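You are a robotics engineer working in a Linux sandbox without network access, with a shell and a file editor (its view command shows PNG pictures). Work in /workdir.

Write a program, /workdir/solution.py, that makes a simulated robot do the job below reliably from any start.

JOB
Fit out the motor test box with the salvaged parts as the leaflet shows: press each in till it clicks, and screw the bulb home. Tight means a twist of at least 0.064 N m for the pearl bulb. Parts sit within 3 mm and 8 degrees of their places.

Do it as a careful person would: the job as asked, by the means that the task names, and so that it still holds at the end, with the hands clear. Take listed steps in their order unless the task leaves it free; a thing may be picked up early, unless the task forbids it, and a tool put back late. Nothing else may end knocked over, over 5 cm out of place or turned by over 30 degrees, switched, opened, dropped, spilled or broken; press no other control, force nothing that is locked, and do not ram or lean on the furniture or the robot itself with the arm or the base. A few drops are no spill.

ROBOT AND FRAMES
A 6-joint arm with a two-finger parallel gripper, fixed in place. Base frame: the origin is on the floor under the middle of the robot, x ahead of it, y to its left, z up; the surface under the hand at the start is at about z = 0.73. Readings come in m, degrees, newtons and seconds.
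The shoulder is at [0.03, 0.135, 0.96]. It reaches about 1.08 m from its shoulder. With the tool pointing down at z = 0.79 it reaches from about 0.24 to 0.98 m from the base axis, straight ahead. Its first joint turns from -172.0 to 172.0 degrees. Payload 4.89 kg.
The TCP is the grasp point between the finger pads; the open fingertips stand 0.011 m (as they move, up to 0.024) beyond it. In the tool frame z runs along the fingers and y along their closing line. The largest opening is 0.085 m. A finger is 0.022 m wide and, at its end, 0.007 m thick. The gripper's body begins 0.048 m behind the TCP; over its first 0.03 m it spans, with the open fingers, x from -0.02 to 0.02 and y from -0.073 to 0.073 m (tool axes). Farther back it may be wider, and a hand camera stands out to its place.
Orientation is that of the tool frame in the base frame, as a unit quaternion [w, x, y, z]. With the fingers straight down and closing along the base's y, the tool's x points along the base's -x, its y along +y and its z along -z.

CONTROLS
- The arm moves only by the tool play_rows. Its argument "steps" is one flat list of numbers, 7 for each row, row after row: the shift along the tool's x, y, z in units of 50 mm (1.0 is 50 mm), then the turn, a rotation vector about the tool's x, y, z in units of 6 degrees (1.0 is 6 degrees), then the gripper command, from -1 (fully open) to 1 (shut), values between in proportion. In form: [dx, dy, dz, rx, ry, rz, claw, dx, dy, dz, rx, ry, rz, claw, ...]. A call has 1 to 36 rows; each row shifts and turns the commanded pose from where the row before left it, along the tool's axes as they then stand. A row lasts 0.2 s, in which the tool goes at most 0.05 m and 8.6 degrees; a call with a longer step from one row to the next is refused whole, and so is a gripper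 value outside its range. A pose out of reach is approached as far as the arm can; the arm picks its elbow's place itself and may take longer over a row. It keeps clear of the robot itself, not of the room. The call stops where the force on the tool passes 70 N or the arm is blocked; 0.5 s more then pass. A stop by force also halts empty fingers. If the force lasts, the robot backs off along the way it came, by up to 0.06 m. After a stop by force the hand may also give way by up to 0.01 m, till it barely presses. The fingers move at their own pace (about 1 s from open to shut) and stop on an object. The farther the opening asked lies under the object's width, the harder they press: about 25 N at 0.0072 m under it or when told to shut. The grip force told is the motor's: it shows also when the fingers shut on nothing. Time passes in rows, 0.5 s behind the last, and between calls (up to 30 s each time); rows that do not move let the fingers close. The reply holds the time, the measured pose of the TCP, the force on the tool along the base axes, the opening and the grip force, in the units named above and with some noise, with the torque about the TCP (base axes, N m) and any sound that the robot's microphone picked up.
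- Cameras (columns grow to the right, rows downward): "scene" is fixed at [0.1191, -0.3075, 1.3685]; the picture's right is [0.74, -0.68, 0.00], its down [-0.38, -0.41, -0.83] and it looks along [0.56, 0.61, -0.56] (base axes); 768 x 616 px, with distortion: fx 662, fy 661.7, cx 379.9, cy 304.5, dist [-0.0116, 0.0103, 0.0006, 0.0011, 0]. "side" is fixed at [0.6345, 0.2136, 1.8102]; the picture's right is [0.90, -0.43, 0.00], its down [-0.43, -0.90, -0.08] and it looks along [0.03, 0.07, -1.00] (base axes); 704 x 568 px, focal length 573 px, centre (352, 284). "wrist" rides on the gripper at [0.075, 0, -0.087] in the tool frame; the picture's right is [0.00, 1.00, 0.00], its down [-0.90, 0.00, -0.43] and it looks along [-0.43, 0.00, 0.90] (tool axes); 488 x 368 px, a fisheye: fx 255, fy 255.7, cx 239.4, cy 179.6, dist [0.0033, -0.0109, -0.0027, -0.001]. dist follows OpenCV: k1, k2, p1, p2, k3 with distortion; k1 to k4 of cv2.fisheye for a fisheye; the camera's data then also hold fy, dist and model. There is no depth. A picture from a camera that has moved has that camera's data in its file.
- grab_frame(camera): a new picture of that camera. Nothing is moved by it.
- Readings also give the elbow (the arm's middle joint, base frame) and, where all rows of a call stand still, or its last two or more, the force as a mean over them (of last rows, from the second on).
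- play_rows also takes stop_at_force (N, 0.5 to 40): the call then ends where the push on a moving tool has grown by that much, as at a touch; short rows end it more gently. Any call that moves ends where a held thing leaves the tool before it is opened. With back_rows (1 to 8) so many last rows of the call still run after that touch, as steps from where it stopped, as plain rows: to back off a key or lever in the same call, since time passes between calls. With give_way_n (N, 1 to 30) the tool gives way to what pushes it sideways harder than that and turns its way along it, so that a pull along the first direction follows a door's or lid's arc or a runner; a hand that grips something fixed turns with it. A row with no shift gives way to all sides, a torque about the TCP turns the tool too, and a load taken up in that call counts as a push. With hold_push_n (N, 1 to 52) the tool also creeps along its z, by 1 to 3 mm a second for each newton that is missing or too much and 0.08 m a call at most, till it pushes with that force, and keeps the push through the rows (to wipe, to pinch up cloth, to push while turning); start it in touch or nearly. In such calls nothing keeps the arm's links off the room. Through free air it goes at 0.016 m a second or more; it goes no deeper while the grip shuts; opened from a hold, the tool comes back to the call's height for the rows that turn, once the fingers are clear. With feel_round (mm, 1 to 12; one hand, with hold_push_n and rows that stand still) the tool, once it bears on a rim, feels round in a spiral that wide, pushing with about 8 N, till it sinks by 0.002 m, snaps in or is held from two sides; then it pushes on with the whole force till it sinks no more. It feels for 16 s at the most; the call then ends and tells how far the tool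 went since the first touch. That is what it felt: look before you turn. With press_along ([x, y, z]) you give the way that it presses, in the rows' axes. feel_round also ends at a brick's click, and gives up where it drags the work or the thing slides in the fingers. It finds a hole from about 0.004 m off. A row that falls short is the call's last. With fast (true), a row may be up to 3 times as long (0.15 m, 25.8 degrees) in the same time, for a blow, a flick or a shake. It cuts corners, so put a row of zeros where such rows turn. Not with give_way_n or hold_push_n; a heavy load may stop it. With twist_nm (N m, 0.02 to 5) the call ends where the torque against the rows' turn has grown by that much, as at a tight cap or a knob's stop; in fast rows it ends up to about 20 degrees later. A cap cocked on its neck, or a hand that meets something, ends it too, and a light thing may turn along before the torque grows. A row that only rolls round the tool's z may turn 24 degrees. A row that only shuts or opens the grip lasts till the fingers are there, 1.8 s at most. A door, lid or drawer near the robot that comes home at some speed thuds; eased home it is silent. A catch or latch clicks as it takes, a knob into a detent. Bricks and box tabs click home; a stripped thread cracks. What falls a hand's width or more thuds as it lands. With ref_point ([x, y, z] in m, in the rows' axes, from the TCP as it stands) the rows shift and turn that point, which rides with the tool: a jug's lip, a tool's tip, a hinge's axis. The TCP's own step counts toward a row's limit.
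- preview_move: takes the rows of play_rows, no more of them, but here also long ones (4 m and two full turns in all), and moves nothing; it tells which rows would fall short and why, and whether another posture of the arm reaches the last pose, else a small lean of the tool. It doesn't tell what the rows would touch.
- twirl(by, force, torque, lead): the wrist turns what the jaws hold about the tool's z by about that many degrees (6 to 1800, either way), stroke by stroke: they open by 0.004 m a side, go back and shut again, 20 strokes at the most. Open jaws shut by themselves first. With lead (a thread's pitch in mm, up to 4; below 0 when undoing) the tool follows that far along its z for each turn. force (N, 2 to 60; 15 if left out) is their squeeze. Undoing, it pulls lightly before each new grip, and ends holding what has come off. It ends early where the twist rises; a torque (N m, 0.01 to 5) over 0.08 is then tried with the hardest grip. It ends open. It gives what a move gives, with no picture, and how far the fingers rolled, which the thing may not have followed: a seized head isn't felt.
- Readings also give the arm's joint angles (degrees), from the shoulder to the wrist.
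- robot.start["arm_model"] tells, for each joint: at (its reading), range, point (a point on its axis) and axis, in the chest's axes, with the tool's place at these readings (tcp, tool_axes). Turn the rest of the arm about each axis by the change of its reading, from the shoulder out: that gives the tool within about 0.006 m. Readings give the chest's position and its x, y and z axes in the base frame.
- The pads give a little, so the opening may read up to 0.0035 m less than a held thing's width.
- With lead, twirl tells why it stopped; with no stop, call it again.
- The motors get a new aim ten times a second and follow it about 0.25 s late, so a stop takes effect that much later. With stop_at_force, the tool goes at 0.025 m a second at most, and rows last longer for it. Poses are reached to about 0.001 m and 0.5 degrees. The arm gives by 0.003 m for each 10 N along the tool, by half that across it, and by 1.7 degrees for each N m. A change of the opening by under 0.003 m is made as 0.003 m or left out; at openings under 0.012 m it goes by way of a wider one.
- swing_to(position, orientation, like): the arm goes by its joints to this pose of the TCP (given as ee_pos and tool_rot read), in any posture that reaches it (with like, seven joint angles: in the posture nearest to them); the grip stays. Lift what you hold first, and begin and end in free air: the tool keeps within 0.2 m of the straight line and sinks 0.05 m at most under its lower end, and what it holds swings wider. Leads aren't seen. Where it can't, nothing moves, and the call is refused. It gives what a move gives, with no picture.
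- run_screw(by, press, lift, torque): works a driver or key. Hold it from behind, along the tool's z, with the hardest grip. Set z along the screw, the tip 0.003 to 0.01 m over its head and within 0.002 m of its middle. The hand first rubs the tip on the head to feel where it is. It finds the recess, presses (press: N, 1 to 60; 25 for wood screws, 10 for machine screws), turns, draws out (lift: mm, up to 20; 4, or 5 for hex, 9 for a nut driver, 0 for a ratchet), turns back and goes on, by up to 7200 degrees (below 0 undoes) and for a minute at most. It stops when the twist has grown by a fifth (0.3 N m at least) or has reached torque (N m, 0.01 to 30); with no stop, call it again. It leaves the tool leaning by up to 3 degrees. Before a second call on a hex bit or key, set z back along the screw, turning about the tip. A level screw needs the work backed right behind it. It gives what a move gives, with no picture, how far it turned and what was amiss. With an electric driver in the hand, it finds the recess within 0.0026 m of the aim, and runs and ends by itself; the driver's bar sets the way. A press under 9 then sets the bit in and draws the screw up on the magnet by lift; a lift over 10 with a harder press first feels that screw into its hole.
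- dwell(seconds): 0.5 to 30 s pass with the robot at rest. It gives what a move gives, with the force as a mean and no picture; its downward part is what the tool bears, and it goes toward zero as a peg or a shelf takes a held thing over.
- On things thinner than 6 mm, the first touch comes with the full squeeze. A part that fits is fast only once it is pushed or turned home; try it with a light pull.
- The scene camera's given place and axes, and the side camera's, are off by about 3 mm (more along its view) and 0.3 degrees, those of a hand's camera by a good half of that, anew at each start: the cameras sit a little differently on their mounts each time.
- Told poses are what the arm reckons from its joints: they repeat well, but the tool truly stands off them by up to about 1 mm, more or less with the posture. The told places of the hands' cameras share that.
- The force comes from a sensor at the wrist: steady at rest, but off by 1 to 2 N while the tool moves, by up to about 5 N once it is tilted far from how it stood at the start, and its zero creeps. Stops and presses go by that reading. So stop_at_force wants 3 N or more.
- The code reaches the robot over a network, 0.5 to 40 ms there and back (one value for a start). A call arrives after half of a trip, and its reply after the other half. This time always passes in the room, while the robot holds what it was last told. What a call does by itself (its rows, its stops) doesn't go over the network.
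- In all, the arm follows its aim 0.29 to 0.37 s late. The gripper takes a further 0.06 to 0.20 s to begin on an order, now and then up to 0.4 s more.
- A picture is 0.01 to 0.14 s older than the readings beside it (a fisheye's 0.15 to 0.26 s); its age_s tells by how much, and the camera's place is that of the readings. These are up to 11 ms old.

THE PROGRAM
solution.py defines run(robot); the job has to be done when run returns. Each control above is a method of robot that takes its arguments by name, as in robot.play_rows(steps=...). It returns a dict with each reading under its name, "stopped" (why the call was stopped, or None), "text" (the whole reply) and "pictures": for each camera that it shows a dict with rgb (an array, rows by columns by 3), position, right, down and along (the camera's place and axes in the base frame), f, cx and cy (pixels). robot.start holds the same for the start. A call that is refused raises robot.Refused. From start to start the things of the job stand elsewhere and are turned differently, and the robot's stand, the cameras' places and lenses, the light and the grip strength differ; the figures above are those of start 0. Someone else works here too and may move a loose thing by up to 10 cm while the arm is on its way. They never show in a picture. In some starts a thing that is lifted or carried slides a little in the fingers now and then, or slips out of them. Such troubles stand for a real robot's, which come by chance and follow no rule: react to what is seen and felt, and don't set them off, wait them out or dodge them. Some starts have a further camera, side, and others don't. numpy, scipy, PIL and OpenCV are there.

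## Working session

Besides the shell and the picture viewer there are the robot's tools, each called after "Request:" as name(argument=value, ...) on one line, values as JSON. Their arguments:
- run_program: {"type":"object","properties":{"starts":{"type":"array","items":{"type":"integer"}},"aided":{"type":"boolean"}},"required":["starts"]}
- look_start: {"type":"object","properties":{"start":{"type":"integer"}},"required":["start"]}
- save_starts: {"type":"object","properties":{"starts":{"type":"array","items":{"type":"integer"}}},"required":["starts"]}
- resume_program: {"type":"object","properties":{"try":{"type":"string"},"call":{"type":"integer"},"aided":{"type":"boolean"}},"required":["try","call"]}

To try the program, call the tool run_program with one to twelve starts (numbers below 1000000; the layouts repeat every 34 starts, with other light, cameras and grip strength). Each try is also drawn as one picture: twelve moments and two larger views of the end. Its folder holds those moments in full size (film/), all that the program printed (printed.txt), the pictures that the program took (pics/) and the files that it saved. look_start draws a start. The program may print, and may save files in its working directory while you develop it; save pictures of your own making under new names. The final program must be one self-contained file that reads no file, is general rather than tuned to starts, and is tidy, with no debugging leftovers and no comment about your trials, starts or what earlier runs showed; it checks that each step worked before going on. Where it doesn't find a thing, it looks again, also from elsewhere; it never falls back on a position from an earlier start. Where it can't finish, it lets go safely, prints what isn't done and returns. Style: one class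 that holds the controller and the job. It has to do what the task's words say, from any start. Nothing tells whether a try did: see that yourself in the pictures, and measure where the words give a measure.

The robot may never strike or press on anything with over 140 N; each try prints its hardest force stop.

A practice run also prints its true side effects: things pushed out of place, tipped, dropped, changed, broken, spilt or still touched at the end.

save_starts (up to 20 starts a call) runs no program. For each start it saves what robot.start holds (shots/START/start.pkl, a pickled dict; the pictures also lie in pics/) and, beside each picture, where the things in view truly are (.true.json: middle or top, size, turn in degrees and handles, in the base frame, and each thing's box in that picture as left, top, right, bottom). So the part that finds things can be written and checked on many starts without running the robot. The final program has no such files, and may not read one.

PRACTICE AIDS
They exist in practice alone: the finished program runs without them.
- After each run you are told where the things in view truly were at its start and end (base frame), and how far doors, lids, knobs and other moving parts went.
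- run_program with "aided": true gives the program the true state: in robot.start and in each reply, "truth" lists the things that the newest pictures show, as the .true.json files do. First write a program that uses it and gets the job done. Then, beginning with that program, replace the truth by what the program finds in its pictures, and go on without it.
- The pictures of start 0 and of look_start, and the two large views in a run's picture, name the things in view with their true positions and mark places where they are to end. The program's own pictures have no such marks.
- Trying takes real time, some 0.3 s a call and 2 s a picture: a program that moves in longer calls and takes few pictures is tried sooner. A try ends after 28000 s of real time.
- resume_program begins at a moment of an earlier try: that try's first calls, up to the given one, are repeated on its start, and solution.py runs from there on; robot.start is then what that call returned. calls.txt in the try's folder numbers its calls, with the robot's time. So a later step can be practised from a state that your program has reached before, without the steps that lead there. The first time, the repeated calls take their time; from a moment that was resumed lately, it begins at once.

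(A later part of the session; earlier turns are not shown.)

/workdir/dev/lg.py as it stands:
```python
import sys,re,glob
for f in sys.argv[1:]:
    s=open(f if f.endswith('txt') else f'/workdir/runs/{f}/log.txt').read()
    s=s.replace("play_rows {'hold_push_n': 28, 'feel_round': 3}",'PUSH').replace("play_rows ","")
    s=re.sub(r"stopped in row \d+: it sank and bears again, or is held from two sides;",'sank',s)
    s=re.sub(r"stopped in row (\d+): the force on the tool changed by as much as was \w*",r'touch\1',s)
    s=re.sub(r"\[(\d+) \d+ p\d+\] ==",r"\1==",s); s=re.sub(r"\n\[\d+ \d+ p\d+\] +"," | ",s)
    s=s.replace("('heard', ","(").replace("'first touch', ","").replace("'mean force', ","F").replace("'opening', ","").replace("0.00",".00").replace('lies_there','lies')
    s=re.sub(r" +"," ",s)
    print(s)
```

View /workdir/runs/012_start6/film.png

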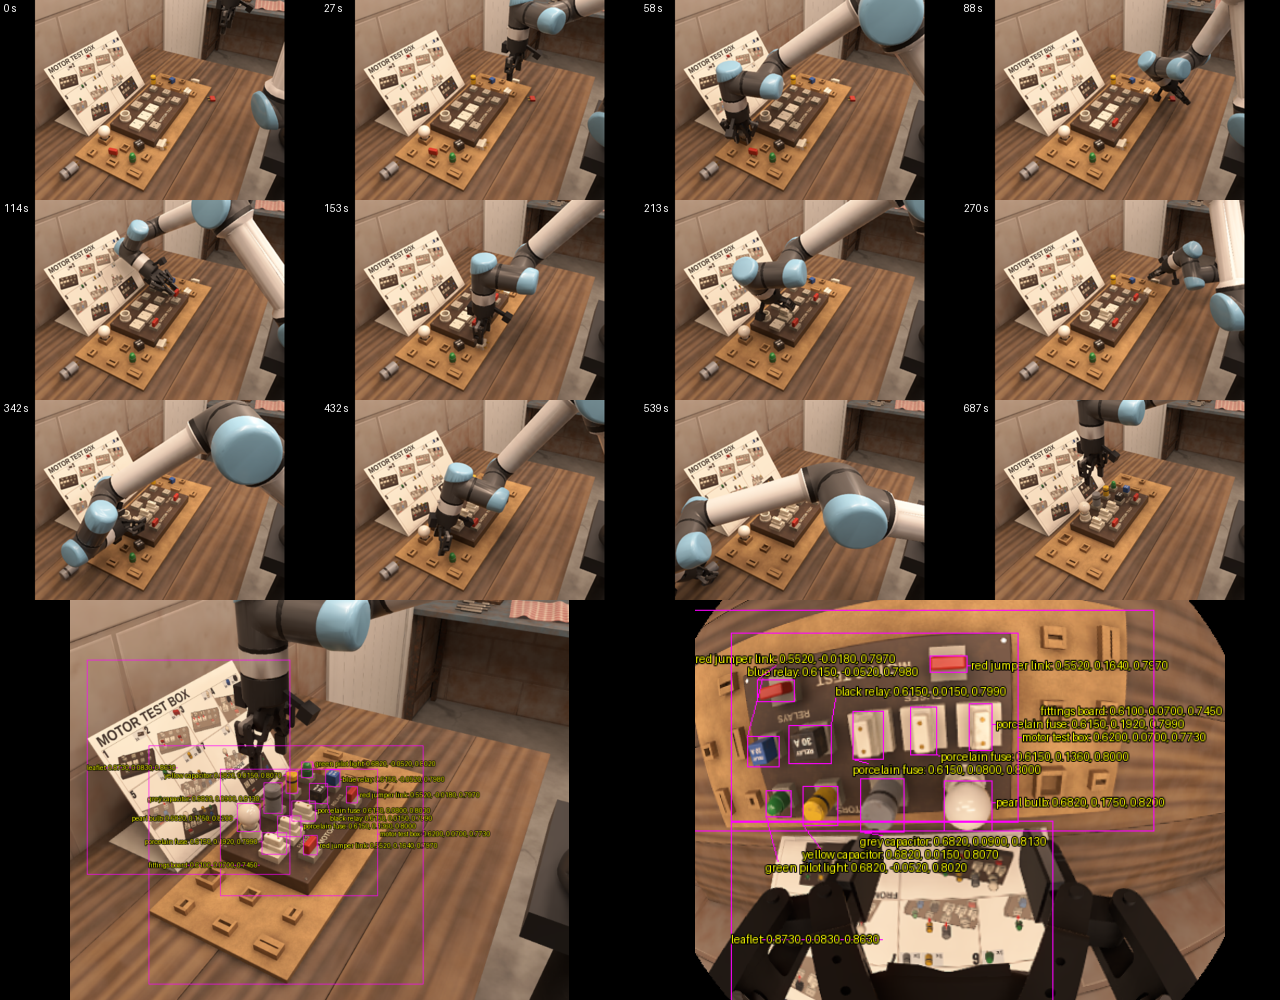

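Request:
run_program(starts=[34,35,41,43,45,47,55,58,59,60,62,67], aided=true)

```text
start 34: the program ran to its end; ended at 815 s after 379 calls; force stops 0; side effects: none; picture: runs/013_start34/film.png
truly, at the start (base frame, m): porcelain fuse middle [0.817, 0.063, 0.741], turned -3.0 degrees; porcelain fuse middle [0.479, 0.614, 0.752], turned -130.0 degrees; porcelain fuse middle [0.811, -0.037, 0.75], turned 12.0 degrees; black relay middle [0.707, 0.474, 0.756], turned 25.0 degrees; blue relay middle [0.742, -0.085, 0.742], turned -4.0 degrees; grey capacitor middle [0.705, 0.574, 0.776], turned -144.0 degrees; yellow capacitor middle [0.679, 0.089, 0.768], turned 60.0 degrees; green pilot light middle [0.551, 0.532, 0.757], turned -9.0 degrees; red jumper link middle [0.635, 0.634, 0.736], turned 24.0 degrees; red jumper link middle [0.476, 0.07, 0.748], turned -57.0 degrees; pearl bulb middle [0.75, 0.485, 0.778], turned -90.0 degrees
truly, at the end (base frame, m): porcelain fuse middle [0.665, 0.336, 0.8], turned -90.0 degrees; porcelain fuse middle [0.665, 0.392, 0.799], turned 90.0 degrees; porcelain fuse middle [0.665, 0.28, 0.8], turned -90.0 degrees; black relay middle [0.665, 0.216, 0.799], turned -90.0 degrees; blue relay middle [0.665, 0.148, 0.798], turned -90.0 degrees; grey capacitor middle [0.703, 0.286, 0.812], turned -151.0 degrees; yellow capacitor middle [0.732, 0.215, 0.807], turned -90.0 degrees; green pilot light middle [0.732, 0.148, 0.802], turned 90.0 degrees; red jumper link middle [0.602, 0.364, 0.797], turned -90.0 degrees; red jumper link middle [0.602, 0.182, 0.797], turned 90.0 degrees; pearl bulb middle [0.732, 0.375, 0.82], turned -88.0 degrees; motor test box middle [0.67, 0.27, 0.773], turned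 -90.0 degrees; fittings board middle [0.66, 0.27, 0.745], turned -90.0 degrees; leaflet middle [0.928, 0.353, 0.863], turned -93.0 degrees
jumper link: it has moved
bulb: the arm did not arrive (None)
not done: []
sim 815 real 857 cpu 47 mem 306

start 35: the program ran to its end; ended at 779 s after 355 calls; force stops 0; side effects: none; picture: runs/013_start35/film.png
truly, at the start (base frame, m): porcelain fuse middle [0.66, -0.163, 0.752], turned -24.0 degrees; porcelain fuse middle [0.435, 0.283, 0.74], turned 176.0 degrees; porcelain fuse middle [0.645, -0.272, 0.75], turned 88.0 degrees; black relay middle [0.602, 0.26, 0.763], turned -115.0 degrees; blue relay middle [0.569, -0.228, 0.761], turned 14.0 degrees; grey capacitor middle [0.567, 0.408, 0.764], turned -143.0 degrees; yellow capacitor middle [0.7, -0.145, 0.772], turned 0.0 degrees; green pilot light middle [0.42, 0.251, 0.753], turned 57.0 degrees; red jumper link middle [0.797, 0.381, 0.736], turned -68.0 degrees; red jumper link middle [0.489, -0.018, 0.76], turned -80.0 degrees; pearl bulb middle [0.7, 0.285, 0.778], turned -90.0 degrees
truly, at the end (base frame, m): porcelain fuse middle [0.615, 0.136, 0.799], turned 90.0 degrees; porcelain fuse middle [0.615, 0.08, 0.8], turned 90.0 degrees; porcelain fuse middle [0.615, 0.192, 0.799], turned -90.0 degrees; black relay middle [0.615, 0.015, 0.799], turned -90.0 degrees; blue relay middle [0.615, -0.052, 0.798], turned -90.0 degrees; grey capacitor middle [0.682, 0.09, 0.813], turned 90.0 degrees; yellow capacitor middle [0.682, 0.015, 0.807], turned -88.0 degrees; green pilot light middle [0.682, -0.052, 0.802], turned -90.0 degrees; red jumper link middle [0.552, -0.018, 0.797], turned 90.0 degrees; red jumper link middle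 [0.552, 0.164, 0.797], turned -90.0 degrees; pearl bulb middle [0.682, 0.175, 0.82], turned -82.0 degrees; motor test box middle [0.62, 0.07, 0.773], turned -90.0 degrees; fittings board middle [0.61, 0.07, 0.745], turned -90.0 degrees; leaflet middle [0.875, 0.081, 0.863], turned -91.0 degrees
not done: []
sim 779 real 849 cpu 46 mem 316

start 41: the program ran to its end; ended at 1589 s after 904 calls; force stops 0; side effects: none; picture: runs/013_start41/film.png
truly, at the start (base frame, m): porcelain fuse middle [0.597, 0.089, 0.752], turned 90.0 degrees; porcelain fuse middle [0.469, 0.282, 0.752], turned 80.0 degrees; porcelain fuse middle [0.682, 0.019, 0.752], turned 96.0 degrees; black relay middle [0.649, 0.475, 0.756], turned -106.0 degrees; blue relay middle [0.81, 0.004, 0.742], turned 84.0 degrees; grey capacitor middle [0.61, 0.591, 0.776], turned 0.0 degrees; yellow capacitor middle [0.663, 0.079, 0.77], turned 7.0 degrees; green pilot light middle [0.56, 0.52, 0.754], turned -95.0 degrees; red jumper link middle [0.755, 0.597, 0.748], turned 162.0 degrees; red jumper link middle [0.559, -0.001, 0.76], turned -72.0 degrees; pearl bulb middle [0.7, 0.485, 0.778], turned -90.0 degrees; motor test box middle [0.62, 0.27, 0.773], turned -90.0 degrees; fittings board middle [0.61, 0.27, 0.745], turned -90.0 degrees; leaflet middle [0.874, 0.265, 0.863], turned -91.0 degrees
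truly, at the end (base frame, m): porcelain fuse middle [0.616, 0.282, 0.801], turned 91.0 degrees; porcelain fuse middle [0.615, 0.336, 0.8], turned -90.0 degrees; porcelain fuse middle [0.615, 0.392, 0.8], turned -90.0 degrees; black relay middle [0.615, 0.215, 0.799], turned -90.0 degrees; blue relay middle [0.597, 0.087, 0.753], turned -174.0 degrees; grey capacitor middle [0.682, 0.29, 0.813], turned 90.0 degrees; yellow capacitor middle [0.682, 0.215, 0.807], turned -89.0 degrees; green pilot light middle [0.682, 0.148, 0.802], turned 90.0 degrees; red jumper link middle [0.552, 0.364, 0.797], turned 90.0 degrees; red jumper link middle [0.552, 0.182, 0.797], turned -90.0 degrees; pearl bulb middle [0.682, 0.375, 0.82], turned -88.0 degrees; motor test box middle [0.62, 0.27, 0.773], turned -90.0 degrees; fittings board middle [0.61, 0.27, 0.745], turned -90.0 degrees; leaflet middle [0.874, 0.265, 0.863], turned -91.0 degrees
fuse: the arm did not arrive (None)
fuse: it was not found
fuse: it was not found
fuse: it was not found
fuse: it was not found
fuse: it was not found
black relay: the arm did not arrive (None)
not done: ['fuse']
sim 1588 real 1413 cpu 140 mem 313

start 43: the program ran to its end; ended at 4789 s after 1954 calls; force stops 0; side effects: tb bulb is still touched; picture: runs/013_start43/film.png
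truly, at the start (base frame, m): porcelain fuse middle [0.662, 0.214, 0.755], turned -159.0 degrees; porcelain fuse middle [0.445, 0.681, 0.743], turned -155.0 degrees; porcelain fuse middle [0.57, 0.057, 0.752], turned 9.0 degrees; black relay middle [0.61, 0.635, 0.764], turned -90.0 degrees; blue relay middle [0.718, 0.059, 0.742], turned -92.0 degrees; grey capacitor middle [0.6, 0.756, 0.764], turned 122.0 degrees; yellow capacitor middle [0.75, 0.212, 0.77], turned 72.0 degrees; green pilot light middle [0.467, 0.561, 0.765], turned -90.0 degrees; red jumper link middle [0.771, 0.7, 0.746], turned -114.0 degrees; red jumper link middle [0.417, 0.225, 0.736], turned -52.0 degrees; pearl bulb middle [0.7, 0.635, 0.778], turned -90.0 degrees
truly, at the end (base frame, m): porcelain fuse middle [0.396, 0.424, 0.74], turned 92.0 degrees; porcelain fuse middle [0.393, 0.661, 0.74], turned 90.0 degrees; porcelain fuse middle [0.616, 0.544, 0.801], turned -90.0 degrees; black relay middle [0.663, 0.019, 0.75], turned -90.0 degrees; blue relay middle [0.615, 0.296, 0.798], turned -86.0 degrees; grey capacitor middle [0.486, 0.017, 0.747], turned -133.0 degrees; yellow capacitor middle [0.395, 0.54, 0.758], turned 80.0 degrees; green pilot light middle [0.682, 0.301, 0.802], turned -86.0 degrees; red jumper link middle [0.771, 0.7, 0.746], turned -114.0 degrees; red jumper link middle [0.536, 0.506, 0.797], turned 94.0 degrees; pearl bulb middle [0.644, 0.492, 0.954], turned 168.0 degrees; motor test box middle [0.611, 0.418, 0.773], turned -86.0 degrees; fittings board middle [0.61, 0.42, 0.745], turned -90.0 degrees; leaflet middle [0.882, 0.404, 0.863], turned -90.0 degrees
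et
yellow capacitor: it did not go into its socket
yellow capacitor: it did not go into its socket
yellow capacitor: it did not go into its socket
yellow capacitor: it did not go into its socket
yellow capacitor: it did not go into its socket
grey capacitor: the arm did not arrive (None)
grey capacitor: it did not go into its socket
grey capacitor: the arm did not arrive (None)
grey capacitor: it did not go into its socket
grey capacitor: it did not go into its socket
grey capacitor: it did not go into its socket
grey capacitor: it did not go into its socket
bulb: it did not go into its socket
bulb: it did not go into its socket
bulb: it did not go into its socket
bulb: the arm did not arrive (None)
bulb: it did not go into its socket
bulb: the arm did not arrive (None)
bulb: it did not go into its socket
bulb: it did not go into its socket
not done: ['jumper link', 'fuse', 'fuse', 'fuse', 'black relay', 'yellow capacitor', 'grey capacitor', 'bulb']
sim 4789 real 4589 cpu 230 mem 313

start 45: the program ran to its end; ended at 768 s after 366 calls; force stops 0; side effects: none; picture: runs/013_start45/film.png
truly, at the start (base frame, m): porcelain fuse middle [0.61, 0.155, 0.764], turned -90.0 degrees; porcelain fuse middle [0.541, 0.622, 0.752], turned 85.0 degrees; porcelain fuse middle [0.804, 0.079, 0.752], turned 79.0 degrees; black relay middle [0.61, 0.586, 0.764], turned 124.0 degrees; blue relay middle [0.669, 0.06, 0.762], turned -18.0 degrees; grey capacitor middle [0.761, 0.619, 0.757], turned -87.0 degrees; yellow capacitor middle [0.738, 0.15, 0.77], turned -15.0 degrees; green pilot light middle [0.355, 0.334, 0.742], turned -85.0 degrees; red jumper link middle [0.61, 0.625, 0.748], turned 18.0 degrees; red jumper link middle [0.485,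 0.412, 0.76], turned 32.0 degrees; pearl bulb middle [0.7, 0.585, 0.778], turned -90.0 degrees
truly, at the end (base frame, m): porcelain fuse middle [0.615, 0.436, 0.799], turned -90.0 degrees; porcelain fuse middle [0.616, 0.38, 0.8], turned -90.0 degrees; porcelain fuse middle [0.615, 0.492, 0.799], turned 90.0 degrees; black relay middle [0.615, 0.315, 0.799], turned -90.0 degrees; blue relay middle [0.615, 0.248, 0.798], turned -90.0 degrees; grey capacitor middle [0.682, 0.39, 0.813], turned -91.0 degrees; yellow capacitor middle [0.682, 0.315, 0.807], turned -91.0 degrees; green pilot light middle [0.682, 0.249, 0.803], turned -90.0 degrees; red jumper link middle [0.552, 0.282, 0.797], turned -89.0 degrees; red jumper link middle [0.552, 0.464, 0.797], turned -90.0 degrees; pearl bulb middle [0.682, 0.475, 0.82], turned -87.0 degrees; motor test box middle [0.62, 0.37, 0.773], turned -90.0 degrees; fittings board middle [0.61, 0.37, 0.745], turned -90.0 degrees; leaflet middle [0.888, 0.424, 0.863], turned -90.0 degrees
pilot light: it has moved
not done: []
sim 768 real 830 cpu 49 mem 315

start 47: the program ran to its end; ended at 812 s after 380 calls; force stops 0; side effects: none; picture: runs/013_start47/film.png
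truly, at the start (base frame, m): porcelain fuse middle [0.739, 0.188, 0.752], turned -138.0 degrees; porcelain fuse middle [0.565, 0.581, 0.752], turned -27.0 degrees; porcelain fuse middle [0.828, 0.028, 0.74], turned -12.0 degrees; black relay middle [0.61, 0.585, 0.764], turned -90.0 degrees; blue relay middle [0.616, 0.11, 0.761], turned 98.0 degrees; grey capacitor middle [0.72, 0.706, 0.764], turned 155.0 degrees; yellow capacitor middle [0.75, 0.34, 0.77], turned 50.0 degrees; green pilot light middle [0.492, 0.453, 0.765], turned 151.0 degrees; red jumper link middle [0.579, 0.681, 0.76], turned 59.0 degrees; red jumper link middle [0.405, 0.312, 0.736], turned -141.0 degrees; pearl bulb middle [0.7, 0.585, 0.778], turned -90.0 degrees
truly, at the end (base frame, m): porcelain fuse middle [0.616, 0.381, 0.8], turned 90.0 degrees; porcelain fuse middle [0.616, 0.437, 0.8], turned 90.0 degrees; porcelain fuse middle [0.615, 0.493, 0.8], turned 90.0 degrees; black relay middle [0.616, 0.316, 0.799], turned -90.0 degrees; blue relay middle [0.616, 0.249, 0.798], turned -90.0 degrees; grey capacitor middle [0.683, 0.391, 0.813], turned -89.0 degrees; yellow capacitor middle [0.683, 0.316, 0.807], turned 91.0 degrees; green pilot light middle [0.683, 0.249, 0.802], turned 90.0 degrees; red jumper link middle [0.553, 0.283, 0.797], turned 90.0 degrees; red jumper link middle [0.552, 0.465, 0.797], turned 90.0 degrees; pearl bulb middle [0.682, 0.476, 0.82], turned -81.0 degrees; motor test box middle [0.621, 0.371, 0.773], turned -90.0 degrees; fittings board middle [0.61, 0.37, 0.745], turned -90.0 degrees; leaflet middle [0.88, 0.37, 0.863], turned -90.0 degrees
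jumper link: the arm did not arrive (stopped in row 29: the held thing left the tool; the commanded pose is now the measured one)
jumper link: it slipped out of the fingers
not done: []
sim 812 real 862 cpu 49 mem 303

start 55: the program ran to its end; ended at 768 s after 351 calls; force stops 0; side effects: none; picture: runs/013_start55/film.png
truly, at the start (base frame, m): porcelain fuse middle [0.709, 0.056, 0.764], turned -90.0 degrees; porcelain fuse middle [0.657, 0.516, 0.752], turned -76.0 degrees; porcelain fuse middle [0.708, -0.122, 0.75], turned 7.0 degrees; black relay middle [0.666, 0.469, 0.762], turned 173.0 degrees; blue relay middle [0.739, -0.033, 0.761], turned -20.0 degrees; grey capacitor middle [0.751, 0.66, 0.747], turned 6.0 degrees; yellow capacitor middle [0.766, 0.072, 0.755], turned -132.0 degrees; green pilot light middle [0.591, 0.602, 0.753], turned -48.0 degrees; red jumper link middle [0.836, 0.608, 0.748], turned -139.0 degrees; red jumper link middle [0.638, 0.012, 0.76], turned 86.0 degrees; pearl bulb middle [0.8, 0.485, 0.778], turned -90.0 degrees; motor test box middle [0.72, 0.27, 0.773], turned -90.0 degrees; fittings board middle [0.71, 0.27, 0.745], turned -90.0 degrees
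truly, at the end (base frame, m): porcelain fuse middle [0.715, 0.336, 0.799], turned -90.0 degrees; porcelain fuse middle [0.715, 0.28, 0.8], turned -90.0 degrees; porcelain fuse middle [0.715, 0.392, 0.799], turned 90.0 degrees; black relay middle [0.715, 0.215, 0.799], turned -90.0 degrees; blue relay middle [0.715, 0.148, 0.798], turned -90.0 degrees; grey capacitor middle [0.782, 0.29, 0.813], turned -89.0 degrees; yellow capacitor middle [0.782, 0.216, 0.807], turned 89.0 degrees; green pilot light middle [0.782, 0.149, 0.802], turned 90.0 degrees; red jumper link middle [0.652, 0.364, 0.797], turned 91.0 degrees; red jumper link middle [0.652, 0.182, 0.797], turned 90.0 degrees; pearl bulb middle [0.782, 0.376, 0.82], turned -87.0 degrees; motor test box middle [0.72, 0.27, 0.773], turned -90.0 degrees; fittings board middle [0.71, 0.27, 0.745], turned -90.0 degrees; leaflet middle [0.982, 0.261, 0.863], turned -88.0 degrees
not done: []
sim 768 real 823 cpu 49 mem 297

start 58: the program ran to its end; ended at 695 s after 329 calls; force stops 0; side effects: none; picture: runs/013_start58/film.png
truly, at the start (base frame, m): porcelain fuse middle [0.662, 0.081, 0.752], turned -110.0 degrees; porcelain fuse middle [0.544, 0.497, 0.742], turned 5.0 degrees; porcelain fuse middle [0.721, -0.02, 0.764], turned -77.0 degrees; black relay middle [0.678, 0.479, 0.762], turned 169.0 degrees; blue relay middle [0.846, -0.106, 0.742], turned 0.0 degrees; grey capacitor middle [0.674, 0.535, 0.776], turned -158.0 degrees; yellow capacitor middle [0.866, 0.077, 0.751], turned -102.0 degrees; green pilot light middle [0.588, 0.434, 0.765], turned -179.0 degrees; red jumper link middle [0.751, 0.573, 0.748], turned -56.0 degrees; red jumper link middle [0.63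, -0.004, 0.76], turned 95.0 degrees; pearl bulb middle [0.8, 0.485, 0.778], turned -90.0 degrees
truly, at the end (base frame, m): porcelain fuse middle [0.715, 0.336, 0.799], turned 90.0 degrees; porcelain fuse middle [0.715, 0.392, 0.799], turned 90.0 degrees; porcelain fuse middle [0.715, 0.28, 0.799], turned -90.0 degrees; black relay middle [0.715, 0.215, 0.799], turned -90.0 degrees; blue relay middle [0.715, 0.148, 0.798], turned -90.0 degrees; grey capacitor middle [0.782, 0.29, 0.813], turned -89.0 degrees; yellow capacitor middle [0.782, 0.215, 0.807], turned -91.0 degrees; green pilot light middle [0.782, 0.148, 0.802], turned -90.0 degrees; red jumper link middle [0.652, 0.364, 0.797], turned -90.0 degrees; red jumper link middle [0.652, 0.182, 0.797], turned 90.0 degrees; pearl bulb middle [0.782, 0.375, 0.82], turned -86.0 degrees; motor test box middle [0.72, 0.27, 0.773], turned -90.0 degrees; fittings board middle [0.71, 0.27, 0.745], turned -90.0 degrees; leaflet middle [0.982, 0.277, 0.863], turned -89.0 degrees
fuse: the arm did not arrive (stopped in row 8: the held thing left the tool; the commanded pose is now the measured one)
fuse: it slipped out of the fingers
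not done: []
sim 695 real 753 cpu 49 mem 309

start 59: the program ran to its end; ended at 751 s after 348 calls; force stops 0; side effects: none; picture: runs/013_start59/film.png
truly, at the start (base frame, m): porcelain fuse middle [0.677, 0.473, 0.743], turned -111.0 degrees; porcelain fuse middle [0.116, 0.532, 0.74], turned -116.0 degrees; porcelain fuse middle [0.722, 0.296, 0.752], turned -143.0 degrees; black relay middle [0.544, 0.616, 0.754], turned 47.0 degrees; blue relay middle [0.627, 0.271, 0.761], turned -154.0 degrees; grey capacitor middle [0.33, 0.824, 0.764], turned 73.0 degrees; yellow capacitor middle [0.599, 0.38, 0.755], turned -44.0 degrees; green pilot light middle [0.26, 0.505, 0.765], turned 160.0 degrees; red jumper link middle [0.267, 0.616, 0.76], turned -39.0 degrees; red jumper link middle [0.552, 0.235, 0.76], turned 46.0 degrees; pearl bulb middle [0.394, 0.713, 0.778], turned -81.0 degrees; motor test box middle [0.46, 0.488, 0.773], turned -45.0 degrees; fittings board middle [0.453, 0.481, 0.745], turned -45.0 degrees; leaflet middle [0.643, 0.672, 0.863], turned -45.0 degrees
truly, at the end (base frame, m): porcelain fuse middle [0.37, 0.571, 0.8], turned 135.0 degrees; porcelain fuse middle [0.449, 0.491, 0.799], turned -45.0 degrees; porcelain fuse middle [0.409, 0.531, 0.799], turned -45.0 degrees; black relay middle [0.495, 0.446, 0.799], turned -46.0 degrees; blue relay middle [0.542, 0.398, 0.798], turned -45.0 degrees; grey capacitor middle [0.489, 0.546, 0.813], turned -45.0 degrees; yellow capacitor middle [0.542, 0.493, 0.807], turned -47.0 degrees; green pilot light middle [0.59, 0.445, 0.802], turned 135.0 degrees; red jumper link middle [0.345, 0.506, 0.797], turned -45.0 degrees; red jumper link middle [0.474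, 0.378, 0.797], turned -45.0 degrees; pearl bulb middle [0.429, 0.606, 0.82], turned -35.0 degrees; motor test box middle [0.46, 0.488, 0.773], turned -45.0 degrees; fittings board middle [0.453, 0.481, 0.745], turned -45.0 degrees; leaflet middle [0.644, 0.672, 0.863], turned -45.0 degrees
not done: []
sim 751 real 792 cpu 62 mem 441

start 60: the program ran to its end; ended at 855 s after 377 calls; force stops 0; side effects: none; picture: runs/013_start60/film.png
truly, at the start (base frame, m): porcelain fuse middle [0.61, 0.055, 0.764], turned -90.0 degrees; porcelain fuse middle [0.41, 0.57, 0.74], turned -70.0 degrees; porcelain fuse middle [0.766, -0.061, 0.743], turned -27.0 degrees; black relay middle [0.557, 0.479, 0.756], turned -94.0 degrees; blue relay middle [0.654, -0.064, 0.749], turned 178.0 degrees; grey capacitor middle [0.745, 0.541, 0.776], turned 102.0 degrees; yellow capacitor middle [0.779, 0.272, 0.755], turned -91.0 degrees; green pilot light middle [0.399, 0.24, 0.742], turned 110.0 degrees; red jumper link middle [0.575, 0.627, 0.736], turned 4.0 degrees; red jumper link middle [0.521, -0.027, 0.76], turned 19.0 degrees; pearl bulb middle [0.659, 0.475, 0.778], turned -1.0 degrees
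truly, at the end (base frame, m): porcelain fuse middle [0.615, 0.336, 0.799], turned -90.0 degrees; porcelain fuse middle [0.615, 0.392, 0.8], turned -90.0 degrees; porcelain fuse middle [0.615, 0.28, 0.799], turned 90.0 degrees; black relay middle [0.615, 0.215, 0.799], turned -90.0 degrees; blue relay middle [0.615, 0.148, 0.798], turned -91.0 degrees; grey capacitor middle [0.682, 0.29, 0.813], turned -91.0 degrees; yellow capacitor middle [0.682, 0.215, 0.807], turned -90.0 degrees; green pilot light middle [0.682, 0.148, 0.802], turned 90.0 degrees; red jumper link middle [0.552, 0.364, 0.797], turned -90.0 degrees; red jumper link middle [0.552, 0.182, 0.797], turned -90.0 degrees; pearl bulb middle [0.682, 0.375, 0.82], turned -2.0 degrees; motor test box middle [0.62, 0.27, 0.773], turned -90.0 degrees; fittings board middle [0.61, 0.27, 0.745], turned -90.0 degrees; leaflet middle [0.88, 0.27, 0.863], turned -90.0 degrees
yellow capacitor: it did not go into its socket
not done: []
sim 855 real 870 cpu 49 mem 318

start 62: the program ran to its end; ended at 1054 s after 576 calls; force stops 0; side effects: none; picture: runs/013_start62/film.png
truly, at the start (base frame, m): porcelain fuse middle [0.61, -0.045, 0.764], turned -90.0 degrees; porcelain fuse middle [0.461, 0.539, 0.752], turned 26.0 degrees; porcelain fuse middle [0.521, -0.22, 0.75], turned 134.0 degrees; black relay middle [0.57, 0.376, 0.762], turned -93.0 degrees; blue relay middle [0.807, -0.094, 0.742], turned 62.0 degrees; grey capacitor middle [0.661, 0.444, 0.759], turned 172.0 degrees; yellow capacitor middle [0.7, -0.045, 0.772], turned 0.0 degrees; green pilot light middle [0.47, 0.38, 0.765], turned -109.0 degrees; red jumper link middle [0.768, 0.439, 0.748], turned -115.0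 degrees; red jumper link middle [0.48, 0.028, 0.76], turned 80.0 degrees; pearl bulb middle [0.7, 0.385, 0.778], turned -90.0 degrees; motor test box middle [0.62, 0.17, 0.773], turned -90.0 degrees; fittings board middle [0.61, 0.17, 0.745], turned -90.0 degrees; leaflet middle [0.87, 0.16, 0.863], turned -89.0 degrees
truly, at the end (base frame, m): porcelain fuse middle [0.615, 0.236, 0.8], turned -90.0 degrees; porcelain fuse middle [0.615, 0.18, 0.799], turned -90.0 degrees; porcelain fuse middle [0.615, 0.292, 0.799], turned -90.0 degrees; black relay middle [0.615, 0.115, 0.799], turned -90.0 degrees; blue relay middle [0.615, 0.048, 0.798], turned -90.0 degrees; grey capacitor middle [0.682, 0.19, 0.813], turned 90.0 degrees; yellow capacitor middle [0.682, 0.115, 0.807], turned -90.0 degrees; green pilot light middle [0.682, 0.048, 0.802], turned -90.0 degrees; red jumper link middle [0.552, 0.082, 0.797], turned 90.0 degrees; red jumper link middle [0.552, 0.264, 0.797], turned -90.0 degrees; pearl bulb middle [0.682, 0.275, 0.82], turned -87.0 degrees; motor test box middle [0.62, 0.17, 0.773], turned -90.0 degrees; fittings board middle [0.61, 0.17, 0.745], turned -90.0 degrees; leaflet middle [0.87, 0.16, 0.863], turned -89.0 degrees
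fuse: it slipped out of the fingers
fuse: it was not found
fuse: it was not found
fuse: it was not found
fuse: the fingers met something
yellow capacitor: the arm did not arrive (None)
not done: []
sim 1054 real 1046 cpu 76 mem 307

start 67: the program ran to its end; ended at 800 s after 372 calls; force stops 0; side effects: none; picture: runs/013_start67/film.png
truly, at the start (base frame, m): porcelain fuse middle [0.558, -0.229, 0.752], turned -68.0 degrees; porcelain fuse middle [0.488, 0.192, 0.755], turned 4.0 degrees; porcelain fuse middle [0.804, -0.337, 0.752], turned -94.0 degrees; black relay middle [0.61, 0.185, 0.764], turned -90.0 degrees; blue relay middle [0.653, -0.306, 0.761], turned -141.0 degrees; grey capacitor middle [0.808, 0.223, 0.747], turned 50.0 degrees; yellow capacitor middle [0.774, -0.2, 0.753], turned 91.0 degrees; green pilot light middle [0.488, 0.115, 0.765], turned 176.0 degrees; red jumper link middle [0.575, 0.241, 0.76], turned -135.0 degrees; red jumper link middle [0.473, -0.028, 0.76], turned 100.0 degrees; pearl bulb middle [0.7, 0.185, 0.778], turned -90.0 degrees; motor test box middle [0.62, -0.03, 0.773], turned -90.0 degrees; fittings board middle [0.61, -0.03, 0.745], turned -90.0 degrees; leaflet middle [0.88, -0.03, 0.863], turned -90.0 degrees
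truly, at the end (base frame, m): porcelain fuse middle [0.615, 0.036, 0.8], turned -90.0 degrees; porcelain fuse middle [0.615, -0.02, 0.8], turned -90.0 degrees; porcelain fuse middle [0.615, 0.092, 0.8], turned -90.0 degrees; black relay middle [0.615, -0.085, 0.799], turned -90.0 degrees; blue relay middle [0.615, -0.152, 0.798], turned -90.0 degrees; grey capacitor middle [0.682, -0.01, 0.813], turned -89.0 degrees; yellow capacitor middle [0.682, -0.085, 0.807], turned -88.0 degrees; green pilot light middle [0.682, -0.152, 0.802], turned 90.0 degrees; red jumper link middle [0.552, 0.064, 0.797], turned 90.0 degrees; red jumper link middle [0.552, -0.118, 0.797], turned -90.0 degrees; pearl bulb middle [0.682, 0.075, 0.82], turned -88.0 degrees; motor test box middle [0.62, -0.03, 0.773], turned -90.0 degrees; fittings board middle [0.61, -0.03, 0.745], turned -90.0 degrees; leaflet middle [0.88, -0.03, 0.863], turned -90.0 degrees
jumper link: it has moved
not done: []
sim 800 real 807 cpu 53 mem 321
```

```bash
cd /workdir; python3 dev/lg.py 013_start34 | tail -5; echo; python3 dev/lg.py 013_start41 | sed -e 's/| measure [0-9] views None | missing after survey [^|]*| sweep | missing after survey [^|]*/~/g' | sed -n 4,16p | cut -c1-900
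```

```text
332== grey capacitor | measure 3 views q0.48 lead 0 at [63.4 21.1 53.9] ERR [-0. -0.4 0. ] tilt 0/2 yaw -40 | press_home | {'hold_push_n': 28} (F[9.22, 1.68, 9.09]) (0.0336)
344== bulb | !! bulb: the arm did not arrive (None)
347== bulb | measure 3 views q0.48 lead inf at [ 80. 215.3 12.4] ERR [ 0.5 -0.7 -0.2] tilt 0/0 yaw -0 | pick -> socket worth 0.22 width 45 lean 0,0 | lies True q0.58 shift 0.4 ERR [ 0.5 -0.7 -0.2] tilt 0/0 yaw -0 | in hand ERR [-0.1 -0.6 -0.7] tilt 0/0 yaw -0 | {'stop_at_force': 4} touch12 (0.0448)
365== bulb | measure 3 views q0.46 lead 28 at [ 62.1 105.4 61.6] ERR [ 0.3 -0.8 -0.4] tilt 0/0 yaw 1 | screw_home | twirl {'by': 1440, 'force': 15, 'torque': 0.075, 'lead': 3.6} the twist at the wrist rose to the torque asked for (F[-0.68, 0.14, 0.46]) (0.0633) ('gers rolled', 714.0) | twirl {'by': 1440, 'force': 15, 'torque': 0.11, 'lead': 3.6} the twist at the wrist rose to the torque asked for (F[-1.07, 0.26, 0.18]) (0.0647) ('gers rolled', 0.0) | !! not done: [] | !! sim 815 real 857 cpu 47 mem 306


68== fuse | measure 3 views q0.62 lead 100 at [-147.8 31.6 25.1] ERR [ 0.3 0.1 -1.1] tilt 98/98 yaw 4 | pick -> socket worth -0.81 width 36 lean 68,30 | lies True q0.43 shift 0.2 ERR [ 0.3 0.1 -1.1] tilt 98/98 yaw 4 | in hand ERR [-0. -0.5 -0.4] tilt 0/0 yaw -1 | PUSH sank ('snap') ([-.0005, .002, -0.0138]) (F[-3.33, 2.28, 13.72]) (0.0361) | lies True q0.42 shift 0.4 ERR [ 0. -0.1 -0.1] tilt 0/0 yaw -0
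89== fuse | measure 3 views q0.63 lead 100 at [ -23.3 -201.1 23.4] ERR [ 0.3 -0.3 -1.4] tilt 93/93 yaw -4 | pick -> table worth -1.12 width 44 lean 10,15 | lies True q0.54 shift 0.3 ERR [ 0.3 -0.3 -1.4] tilt 93/93 yaw -4 | in hand ERR [ 0.5 0.1 -1.4] tilt 98/99 yaw -1 | {'stop_at_force': 4} touch12 (0.0439)
107== fuse | measure 3 views q0.64 lead 100 at [-228.9 264.5 13.6] ERR [ 0.4 -0.7 -1.5] tilt 98/98 yaw 0 | pick -> socket worth -0.74 width 36 lean 68,30 | lies True q0.37 shift 0.3 ERR [ 0.4 -0.7 -1.5] tilt 98/98 yaw 0 | in hand ERR [-0. 2.6 0.1] tilt 0/4 yaw 0 | PUSH ([.0003, -.0017, -0.0203]) (F[1.47, -1.73, 7.49]) (0.0361)
127== fuse | !! fuse: the arm did not arrive (None)
130== fuse ~~~~| !! fuse: it was not found
240== fuse ~~~~| !! fuse: it was not found
347== fuse ~~~~| !! fuse: it was not found
451== fuse ~~~~| !! fuse: it was not found
563== fuse ~~~~| !! fuse: it was not found
671== fuse | measure 3 views q0.61 lead 100 at [ 59.9 -231.4 25.7] ERR [ 0.1 0.2 -1.5] tilt 99/98 yaw 0 | pick -> socket worth -0.80 width 44 lean 31,68 | lies True q0.46 shift 0.2 ERR [ 0.1 0.2 -1.5] tilt 99/98 yaw 0 | in hand ERR [-0.1 -0.7 -0.6] tilt 0/0 yaw 0 | PUSH sank ('snap') ([0.0, .0008, -0.0102]) (F[-5.9, 3.4, 8.14]) (0.0439) | lies True q0.49 shift 0.5 ERR [ 0.1 -0.1 -0.1] tilt 0/0 yaw -0
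692== blue relay | measure 3 views q0.62 lead 85 at [ 170.9 -264.6 12.4] ERR [ 0.1 0.2 -1.3] tilt 90/90 yaw -1 | pick -> table worth -0.25 width 38 lean 7,7 | lies True q0.52 shift 0.2 ERR [ 0.1 0.2 -1.3] tilt 90/90 yaw -1 | in hand ERR [ 0.3 -1.1 -3.9] tilt 90/90 yaw -0 | {'stop_at_force': 4} touch12 (0.038)
710== blue relay | measure 3 views q0.63 lead 100 at [-209.7 259.2 12.7] ERR [ 0.5 -0.3 -1.5] tilt 90/90 yaw -0 | pick -> socket worth 0.15 width 23 lean 45,45 | lies True q0.62 shift 0.4 ERR [ 0.5 -0.3 -1.5] tilt 90/90 yaw -0 | in hand ERR [-3.4 -0.1 -0.4] tilt 0/2 yaw -0 | PUSH sank ([.0053, -.0008, -.0081]) (F[-1.74, 2.36, 9.1]) (0.0228)
730== blue relay | measure 3 views q0.65 lead 74 at [ -4.8 -121.9 54.1] ERR [-0.2 -0.3 -1. ] tilt 0/1 yaw 0 | press_home | {'hold_push_n': 28} (F[-3.03, -1.9, 13.13]) (0.0253)
```

```bash
cd /workdir && python3 dev/lg.py 013_start43 | sed -e 's/| measure [0-9] views None | missing after survey [^|]*| sweep | missing after survey [^|]*/~/g' | sed -n '2,3p;10,14p' | cut -c1-1100
```

```text
26== jumper link | measure 3 views q0.66 lead 100 at [-189.4 -183.4 7.2] ERR [ 0.5 -0.5 -0.9] tilt 91/90 yaw 0 | pick -> table worth -0.80 width 32 lean 1,0 | lies True q0.54 shift 0.2 ERR [ 0.5 -0.5 -0.9] tilt 91/90 yaw 0 | in hand ERR [-0.2 -0.2 -1. ] tilt 90/89 yaw 1 | {'stop_at_force': 4} touch12 (0.032)
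46== jumper link | measure 3 views q0.67 lead 100 at [-199.7 0.4 7.1] ERR [ 0.7 0.2 -0.8] tilt 91/90 yaw 0 | pick -> socket worth -0.45 width 32 lean 31,60 | lies True q0.64 shift 0.4 ERR [ 0.7 0.2 -0.8] tilt 91/90 yaw 0 | in hand ERR [ 1. -0. -0.6] tilt 0/1 yaw 1 | PUSH sank ('snap') ([.0003, .0003, -.0026]) (F[0.38, 1.56, 9.01]) (0.032) | lies True q0.61 shift 0.1 ERR [-0. -0. 0.] tilt 0/0 yaw -0
115== jumper link | measure 3 views q0.65 lead 100 at [140.5 294.8 15.9] ERR [ 0.6 0.1 -0. ] tilt 90/90 yaw -23 | !! jumper link: the fingers cannot get at it
123== jumper link | measure 3 views q0.65 lead 100 at [140.2 294.5 16.1] ERR [ 0.9 0.4 -0.1] tilt 90/90 yaw -11 | !! jumper link: the fingers cannot get at it
131== fuse | measure 3 views q0.72 lead 100 at [ 24.2 -212. 16.2] ERR [ 0.5 -0.7 0.1] tilt 65/65 yaw -1 | pick -> socket worth -0.26 width 36 lean 35,30 | lies True q0.60 shift 0.2 ERR [ 0.5 -0.7 0.1] tilt 65/65 yaw -1 | {'stop_at_force': 15} stopped in row 3: the held thing left the tool; the commanded pose is (.0056) | !! fuse: it did not come up freely | !! fuse: it slipped out of the fingers
146== fuse | missing after survey [] | measure 3 views q0.72 lead 100 at [ 26.9 -205.3 15.8] ERR [ 0.4 -0. -0.1] tilt 63/62 yaw 1 | pick -> socket worth -0.21 width 36 lean 33,30 | lies True q0.63 shift 0.4 ERR [ 0.4 -0. -0.1] tilt 63/62 yaw 1 | in hand ERR [-0.2 -1.9 0. ] tilt 0/2 yaw -0 | PUSH sank ([-.0004, .0035, -.008]) (F[0.43, -0.84, 8.11]) (0.036)
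166== fuse | measure 3 views q0.54 lead 100 at [-5.3 66.3 55.1] ERR [ 0.2 -0.3 -0.4] tilt 0/0 yaw -0 | press_home | {} stopped in row 10: the held thing left the tool; the commanded pose is (F[-0.62, -0.15, -0.75]) (0.0) | !! fuse: the arm did not arrive (stopped in row 10: the held thing left the tool; the commanded pose is now the measured one)
```

```bash
cd /workdir && python3 dev/lg.py 013_start43 | sed -e 's/| measure [0-9] views None | missing after survey [^|]*| sweep | missing after survey [^|]*/~/g' | sed -n '15,19p' | cut -c1-900; echo; python3 dev/lg.py 013_start62 | sed -e 's/| measure [0-9] views None | missing after survey [^|]*| sweep | missing after survey [^|]*/~/g' | grep -B1 -A1 '!!' | cut -c1-700 | head -14; echo;  python3 dev/lg.py 013_start60 | grep yellow | cut -c1-1500
```

```text
176== fuse | measure 6 views None | missing after survey [] | measure 3 views q0.53 lead 100 at [-20.3 62.4 58.7] ERR [ 0.1 -0.4 -0.7] tilt 8/8 yaw -0 | pick -> socket worth 0.79 width 20 lean 8,0 | lies True q0.38 shift 0.4 ERR [ 0.1 -0.4 -0.7] tilt 8/8 yaw -0 | in hand ERR [ 0.4 -0.3 -1.2] tilt 0/2 yaw -0 | PUSH ([.001, -.0028, 0.0]) (F[-0.11, -0.29, 7.52]) (0.0201) | in hand ERR [ 0.2 0.2 -0.5] tilt 0/2 yaw -0 | {'stop_at_force': 5} touch2 (0.0201) | PUSH ([.0027, .0008, -.0001]) (F[-0.06, -0.15, 7.5]) (0.0201) | !! fuse: it did not go into its socket | put_aside | in hand ERR [-0.4 -0.3 -1.1] tilt 0/2 yaw -0 | {'stop_at_force': 4} touch12 (0.0201)
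217== fuse | measure 3 views None | missing after survey [] | measure 3 views q0.67 lead 100 at [-224.4 11.9 13.7] ERR [ 0.3 0.1 -0.8] tilt 98/98 yaw 1 | pick -> socket worth -0.76 width 36 lean 38,60 | lies True q0.53 shift 0.1 ERR [ 0.3 0.1 -0.8] tilt 98/98 yaw 1 | {} stopped in row 4: the held thing left the tool; the commanded pose is (0.0) | !! fuse: the arm did not arrive (stopped in row 4: the held thing left the tool; the commanded pose is now the measured one) | !! fuse: it slipped out of the fingers
239== fuse | missing after survey [] | measure 3 views None | missing after survey [] | measure 3 views q0.67 lead 100 at [-237.8 77.4 13.8] ERR [ 0.2 -0. -0.9] tilt 98/98 yaw 1 | pick -> table worth -1.12 width 44 lean 1,0 | lies True q0.60 shift 0.3 ERR [ 0.2 -0. -0.9] tilt 98/98 yaw 1 | in hand ERR [-0.4 -0.5 -0.1] tilt 98/98 yaw 0 | {'stop_at_force': 4} touch12 (0.0439)
263== fuse | measure 3 views q0.70 lead 100 at [-191.7 254.2 3.4] ERR [ 0.6 -0.4 -0.2] tilt 61/61 yaw -0 | pick -> socket worth -0.08 width 36 lean 9,52 | lies True q0.60 shift 0.1 ERR [ 0.6 -0.4 -0.2] tilt 61/61 yaw -0 | in hand ERR [ 0.1 -0.9 0.5] tilt 0/0 yaw 0 | PUSH ([-.0001, -.0028, -.0002]) (F[1.54, -0.86, 6.56]) (0.036) | in hand ERR [ 0.2 -1.7 -0.2] tilt 1/1 yaw 0 | PUSH ([.0017, .0018, -.0006]) (F[2.27, -1.0, 6.38]) (0.036) | !! fuse: it did not go into its socket | put_aside | in hand ERR [ 0.6 -0.9 0.5] tilt 0/1 yaw -1 | {'stop_at_force': 4} touch12 (0.036)
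292== fuse | measure 3 views None | missing after survey [] | measure 3 views q0.68 lead 100 at [-230.3 252.1 13.4] ERR [ 0.2 -0.5 -0.7] tilt 98/98 yaw -1 | pick -> socket worth -0.74 width 36 lean 38,60 | lies True q0.58 shift 0.2 ERR [ 0.2 -0.5 -0.7] tilt 98/98 yaw -1 | in hand ERR [0.1 0.7 0.1] tilt 0/1 yaw -0 | PUSH ([.0026, -.0006, -.0009]) (F[0.17, 1.22, 7.73]) (0.036) | in hand ERR [-0.9 1.8 0.7] tilt 1/2 yaw 0 | PUSH ([.0029, .0003, -.0006]) (F[0.04, 1.09, 7.82]) (0.036) | !! fuse: it did not go into its socket | put_aside | !! fuse: the arm did not arrive (None) | put_aside | in hand ERR [ 0.7 -1.2 -1.3] tilt 98/95 yaw -4 | {'stop_at_force': 4} touch12 (0.036)

48== jumper link | measure 3 views q0.69 lead 74 at [148.5 268.7 -0.2] ERR [ 0. -0.2 -0.2] tilt 0/0 yaw -0 | pick -> socket worth 0.97 width 13 lean 0,0 | lies True q0.52 shift 0.2 ERR [ 0. -0.2 -0.2] tilt 0/0 yaw -0 | in hand ERR [ 1. -0.1 -4.4] tilt 0/0 yaw 0 | PUSH sank ('snap') ([-.0004, -.0001, -.0013]) (F[-1.05, 0.03, 7.87]) (0.0128) | lies True q0.61 shift 0.1 ERR [ 0.2 -0.3 -0.4] tilt 0/0 yaw -0
69== fuse | measure 3 views q0.65 lead 100 at [ -10.1 -215.3 14.3] ERR [ 0.2 -0.1 -1. ] tilt 0/0 yaw -0 | pick -> socket worth 0.81 width 20 lean 0,0 | lies True q0.49 shift 0.3 ERR [ 0.2 -0.1 -1. ] tilt 0/0 yaw -0 | !! fuse: it slipped out of the fingers
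85== fuse | missing after survey [] ~~| missing after survey ['fuse'] | sweep | missing after survey ['fuse'] | !! fuse: it was not found
153== fuse | missing after survey ['fuse'] | sweep | missing after survey ['fuse'] | missing after survey ['fuse'] | sweep | missing after survey ['fuse'] | missing after survey ['fuse'] | sweep | missing after survey ['fuse'] | missing after survey ['fuse'] | sweep | missing after survey ['fuse'] | !! fuse: it was not found
227== fuse | missing after survey ['fuse'] | sweep | missing after survey ['fuse'] | missing after survey ['fuse'] | sweep | missing after survey ['fuse'] | missing after survey ['fuse'] | sweep | missing after survey [] ~| !! fuse: it was not found
307== fuse | measure 3 views q0.59 lead 100 at [31. 61.6 68.1] ERR [ 0.5 -0.4 -0.6] tilt 87/87 yaw -1 | pick -> socket worth -0.39 width 36 lean 59,30 | lies True q0.50 shift 0.5 ERR [ 0.5 -0.4 -0.6] tilt 87/87 yaw -1 | {'stop_at_force': 6} touch4 (0.0425) | !! fuse: the fingers met something
319== fuse | measure 3 views q0.58 lead 100 at [31.8 61.2 68.4] ERR [-0.7 -0.3 0.2] tilt 87/87 yaw 0 | pick -> socket worth -0.28 width 36 lean 46,45 | lies True q0.50 shift 0.1 ERR [-0.7 -0.3 0.2] tilt 87/87 yaw 0 | in hand ERR [ 0.1 -0.1 -2.4] tilt 0/2 yaw -0 | PUSH sank ('snap') ([.0004, .0016, -.0099]) (F[-2.57, 0.62, 9.7]) (0.036) | lies True q0.50 shift 0.6 ERR [ 0.3 -0.3 0.3] tilt 0/0 yaw -0
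--
486== pilot light | measure 3 views q0.61 lead 0 at [ 62.3 -122.1 52.1] ERR [-0.2 -0.3 -0.4] tilt 0/1 yaw 70 | press_home | {'stop_at_force': 4} touch11 (0.0) | {'hold_push_n': 28} ('snap') (F[-6.24, 0.79, 23.25]) (0.0)
498== yellow capacitor | !! yellow capacitor: the arm did not arrive (None)
501== yellow capacitor | measure 3 views q0.66 lead inf at [ 80.1 -214.8 13.3] ERR [ 0. -0.6 0.4] tilt 0/0 yaw -0 | pick -> socket worth 1.09 width 26 lean 0,0 | lies True q0.51 shift 0.4 ERR [ 0. -0.6 0.4] tilt 0/0 yaw -0 | in hand ERR [-0.2 -0.7 0.5] tilt 0/0 yaw 0 | PUSH sank ('snap') ([.0002, .0001, -.0086]) (F[-0.95, 0.02, 10.57]) (0.0259) | lies True q0.46 shift 0.2 ERR [ 0.2 -0.4 -0.4] tilt 0/0 yaw -0
--
544== bulb | measure 3 views q0.61 lead inf at [ 80.2 214.6 12.4] ERR [ 0.3 0. -0.5] tilt 0/0 yaw -0 | pick -> socket worth 0.22 width 45 lean 0,0 | lies True q0.63 shift 0.6 ERR [ 0.3 0. -0.5] tilt 0/0 yaw -0 | in hand ERR [ 0.7 0.5 -1. ] tilt 0/0 yaw -0 | {'stop_at_force': 4} touch12 (0.0448)
562== bulb | measure 3 views q0.56 lead 31 at [ 62.1 105.3 61.6] ERR [ 0.2 -0.6 -0.8] tilt 0/0 yaw -0 | screw_home | twirl {'by': 1440, 'force': 15, 'torque': 0.075, 'lead': 3.6} the twist at the wrist rose to the torque asked for (F[-0.47, 0.09, 0.17]) (0.0635) ('gers rolled', 719.0) | twirl {'by': 1440, 'force': 15, 'torque': 0.11, 'lead': 3.6} the twist at the wrist rose to the torque asked for (F[-0.7, 0.5, 0.46]) (0.0648) ('gers rolled', 1.0) | !! not done: [] | !! sim 1054 real 1046 cpu 76 mem 307

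232== yellow capacitor | measure 6 views q0.53 lead 0 at [144.8 2. 0.6] ERR [-0.7 0.2 0.3] tilt 31/31 yaw 9 | pick -> table worth -0.54 width 26 lean 44,27 | lies True q0.50 shift 0.6 ERR [-0.7 0.2 0.3] tilt 31/31 yaw 9 | in hand ERR [-0.5 -1.4 -0. ] tilt 90/90 yaw 1 
257== yellow capacitor | measure 3 views q0.64 lead 12 at [-200.9 264.1 13.4] ERR [-0.9 -0.1 -0.5] tilt 90/90 yaw 0 | pick -> socket worth 0.19 width 26 lean 52,38 | lies True q0.58 shift 0.4 ERR [-0.9 -0.1 -0.5] tilt 90/90 yaw 0 | in hand ERR [-0.2 -0.8 1. ] tilt 0/0 yaw 5 | PUSH ([.0011, .0006, -.0004]) (F[-0.93, -1.81, 8.03]) (0.0255) | in hand ERR [-0.5 -1.1 1.3] tilt 0/2 yaw 7 | PUSH ([-.0011, -.003, -.0016]) (F[-0.08, -1.82, 8.49]) (0.0255) | in hand ERR [-0.7 -0.5 1. ] tilt 0/8 yaw 10 | PUSH sank ([-.0006, -.004, -.0001]) (F[-0.84, -1.45, 9.39]) (0.0255) | in hand ERR [-0.2 -0.1 1.3] tilt 0/5 yaw 10 | PUSH sank ([.0007, -.0026, -.0006]) (F[-0.58, -0.14, 10.56]) (0.0255) | !! yellow capacitor: it did not go into its socket | put_aside | in hand ERR [-1.3 -0.3 1.2] tilt 0/9 yaw 11 
294== yellow capacitor | measure 3 views None | missing after survey [] | measure 3 views q0.60 lead 26 at [-247.1 277. 12.9] ERR [-0.5 -0.3 0.1] tilt 90/90 yaw 1 | pick -> socket worth 0.11 width 26 lean 52,38 | lies True q0.47 shift 0.3 ERR [-0.5 -0.3 0.1] tilt 90/90 yaw 1 | in hand ERR [-1.3 -1. 0.8] tilt 0/0 yaw 3 | PUSH sank ('snap') ([.0006, -.0004, -0.0108]) (F[-0.15, -0.89, 10.27]) (0.0261) | lies True q0.53 shift 0.3 ERR [-0.6 -0.3 -0. ] tilt 0/0 yaw 0
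```

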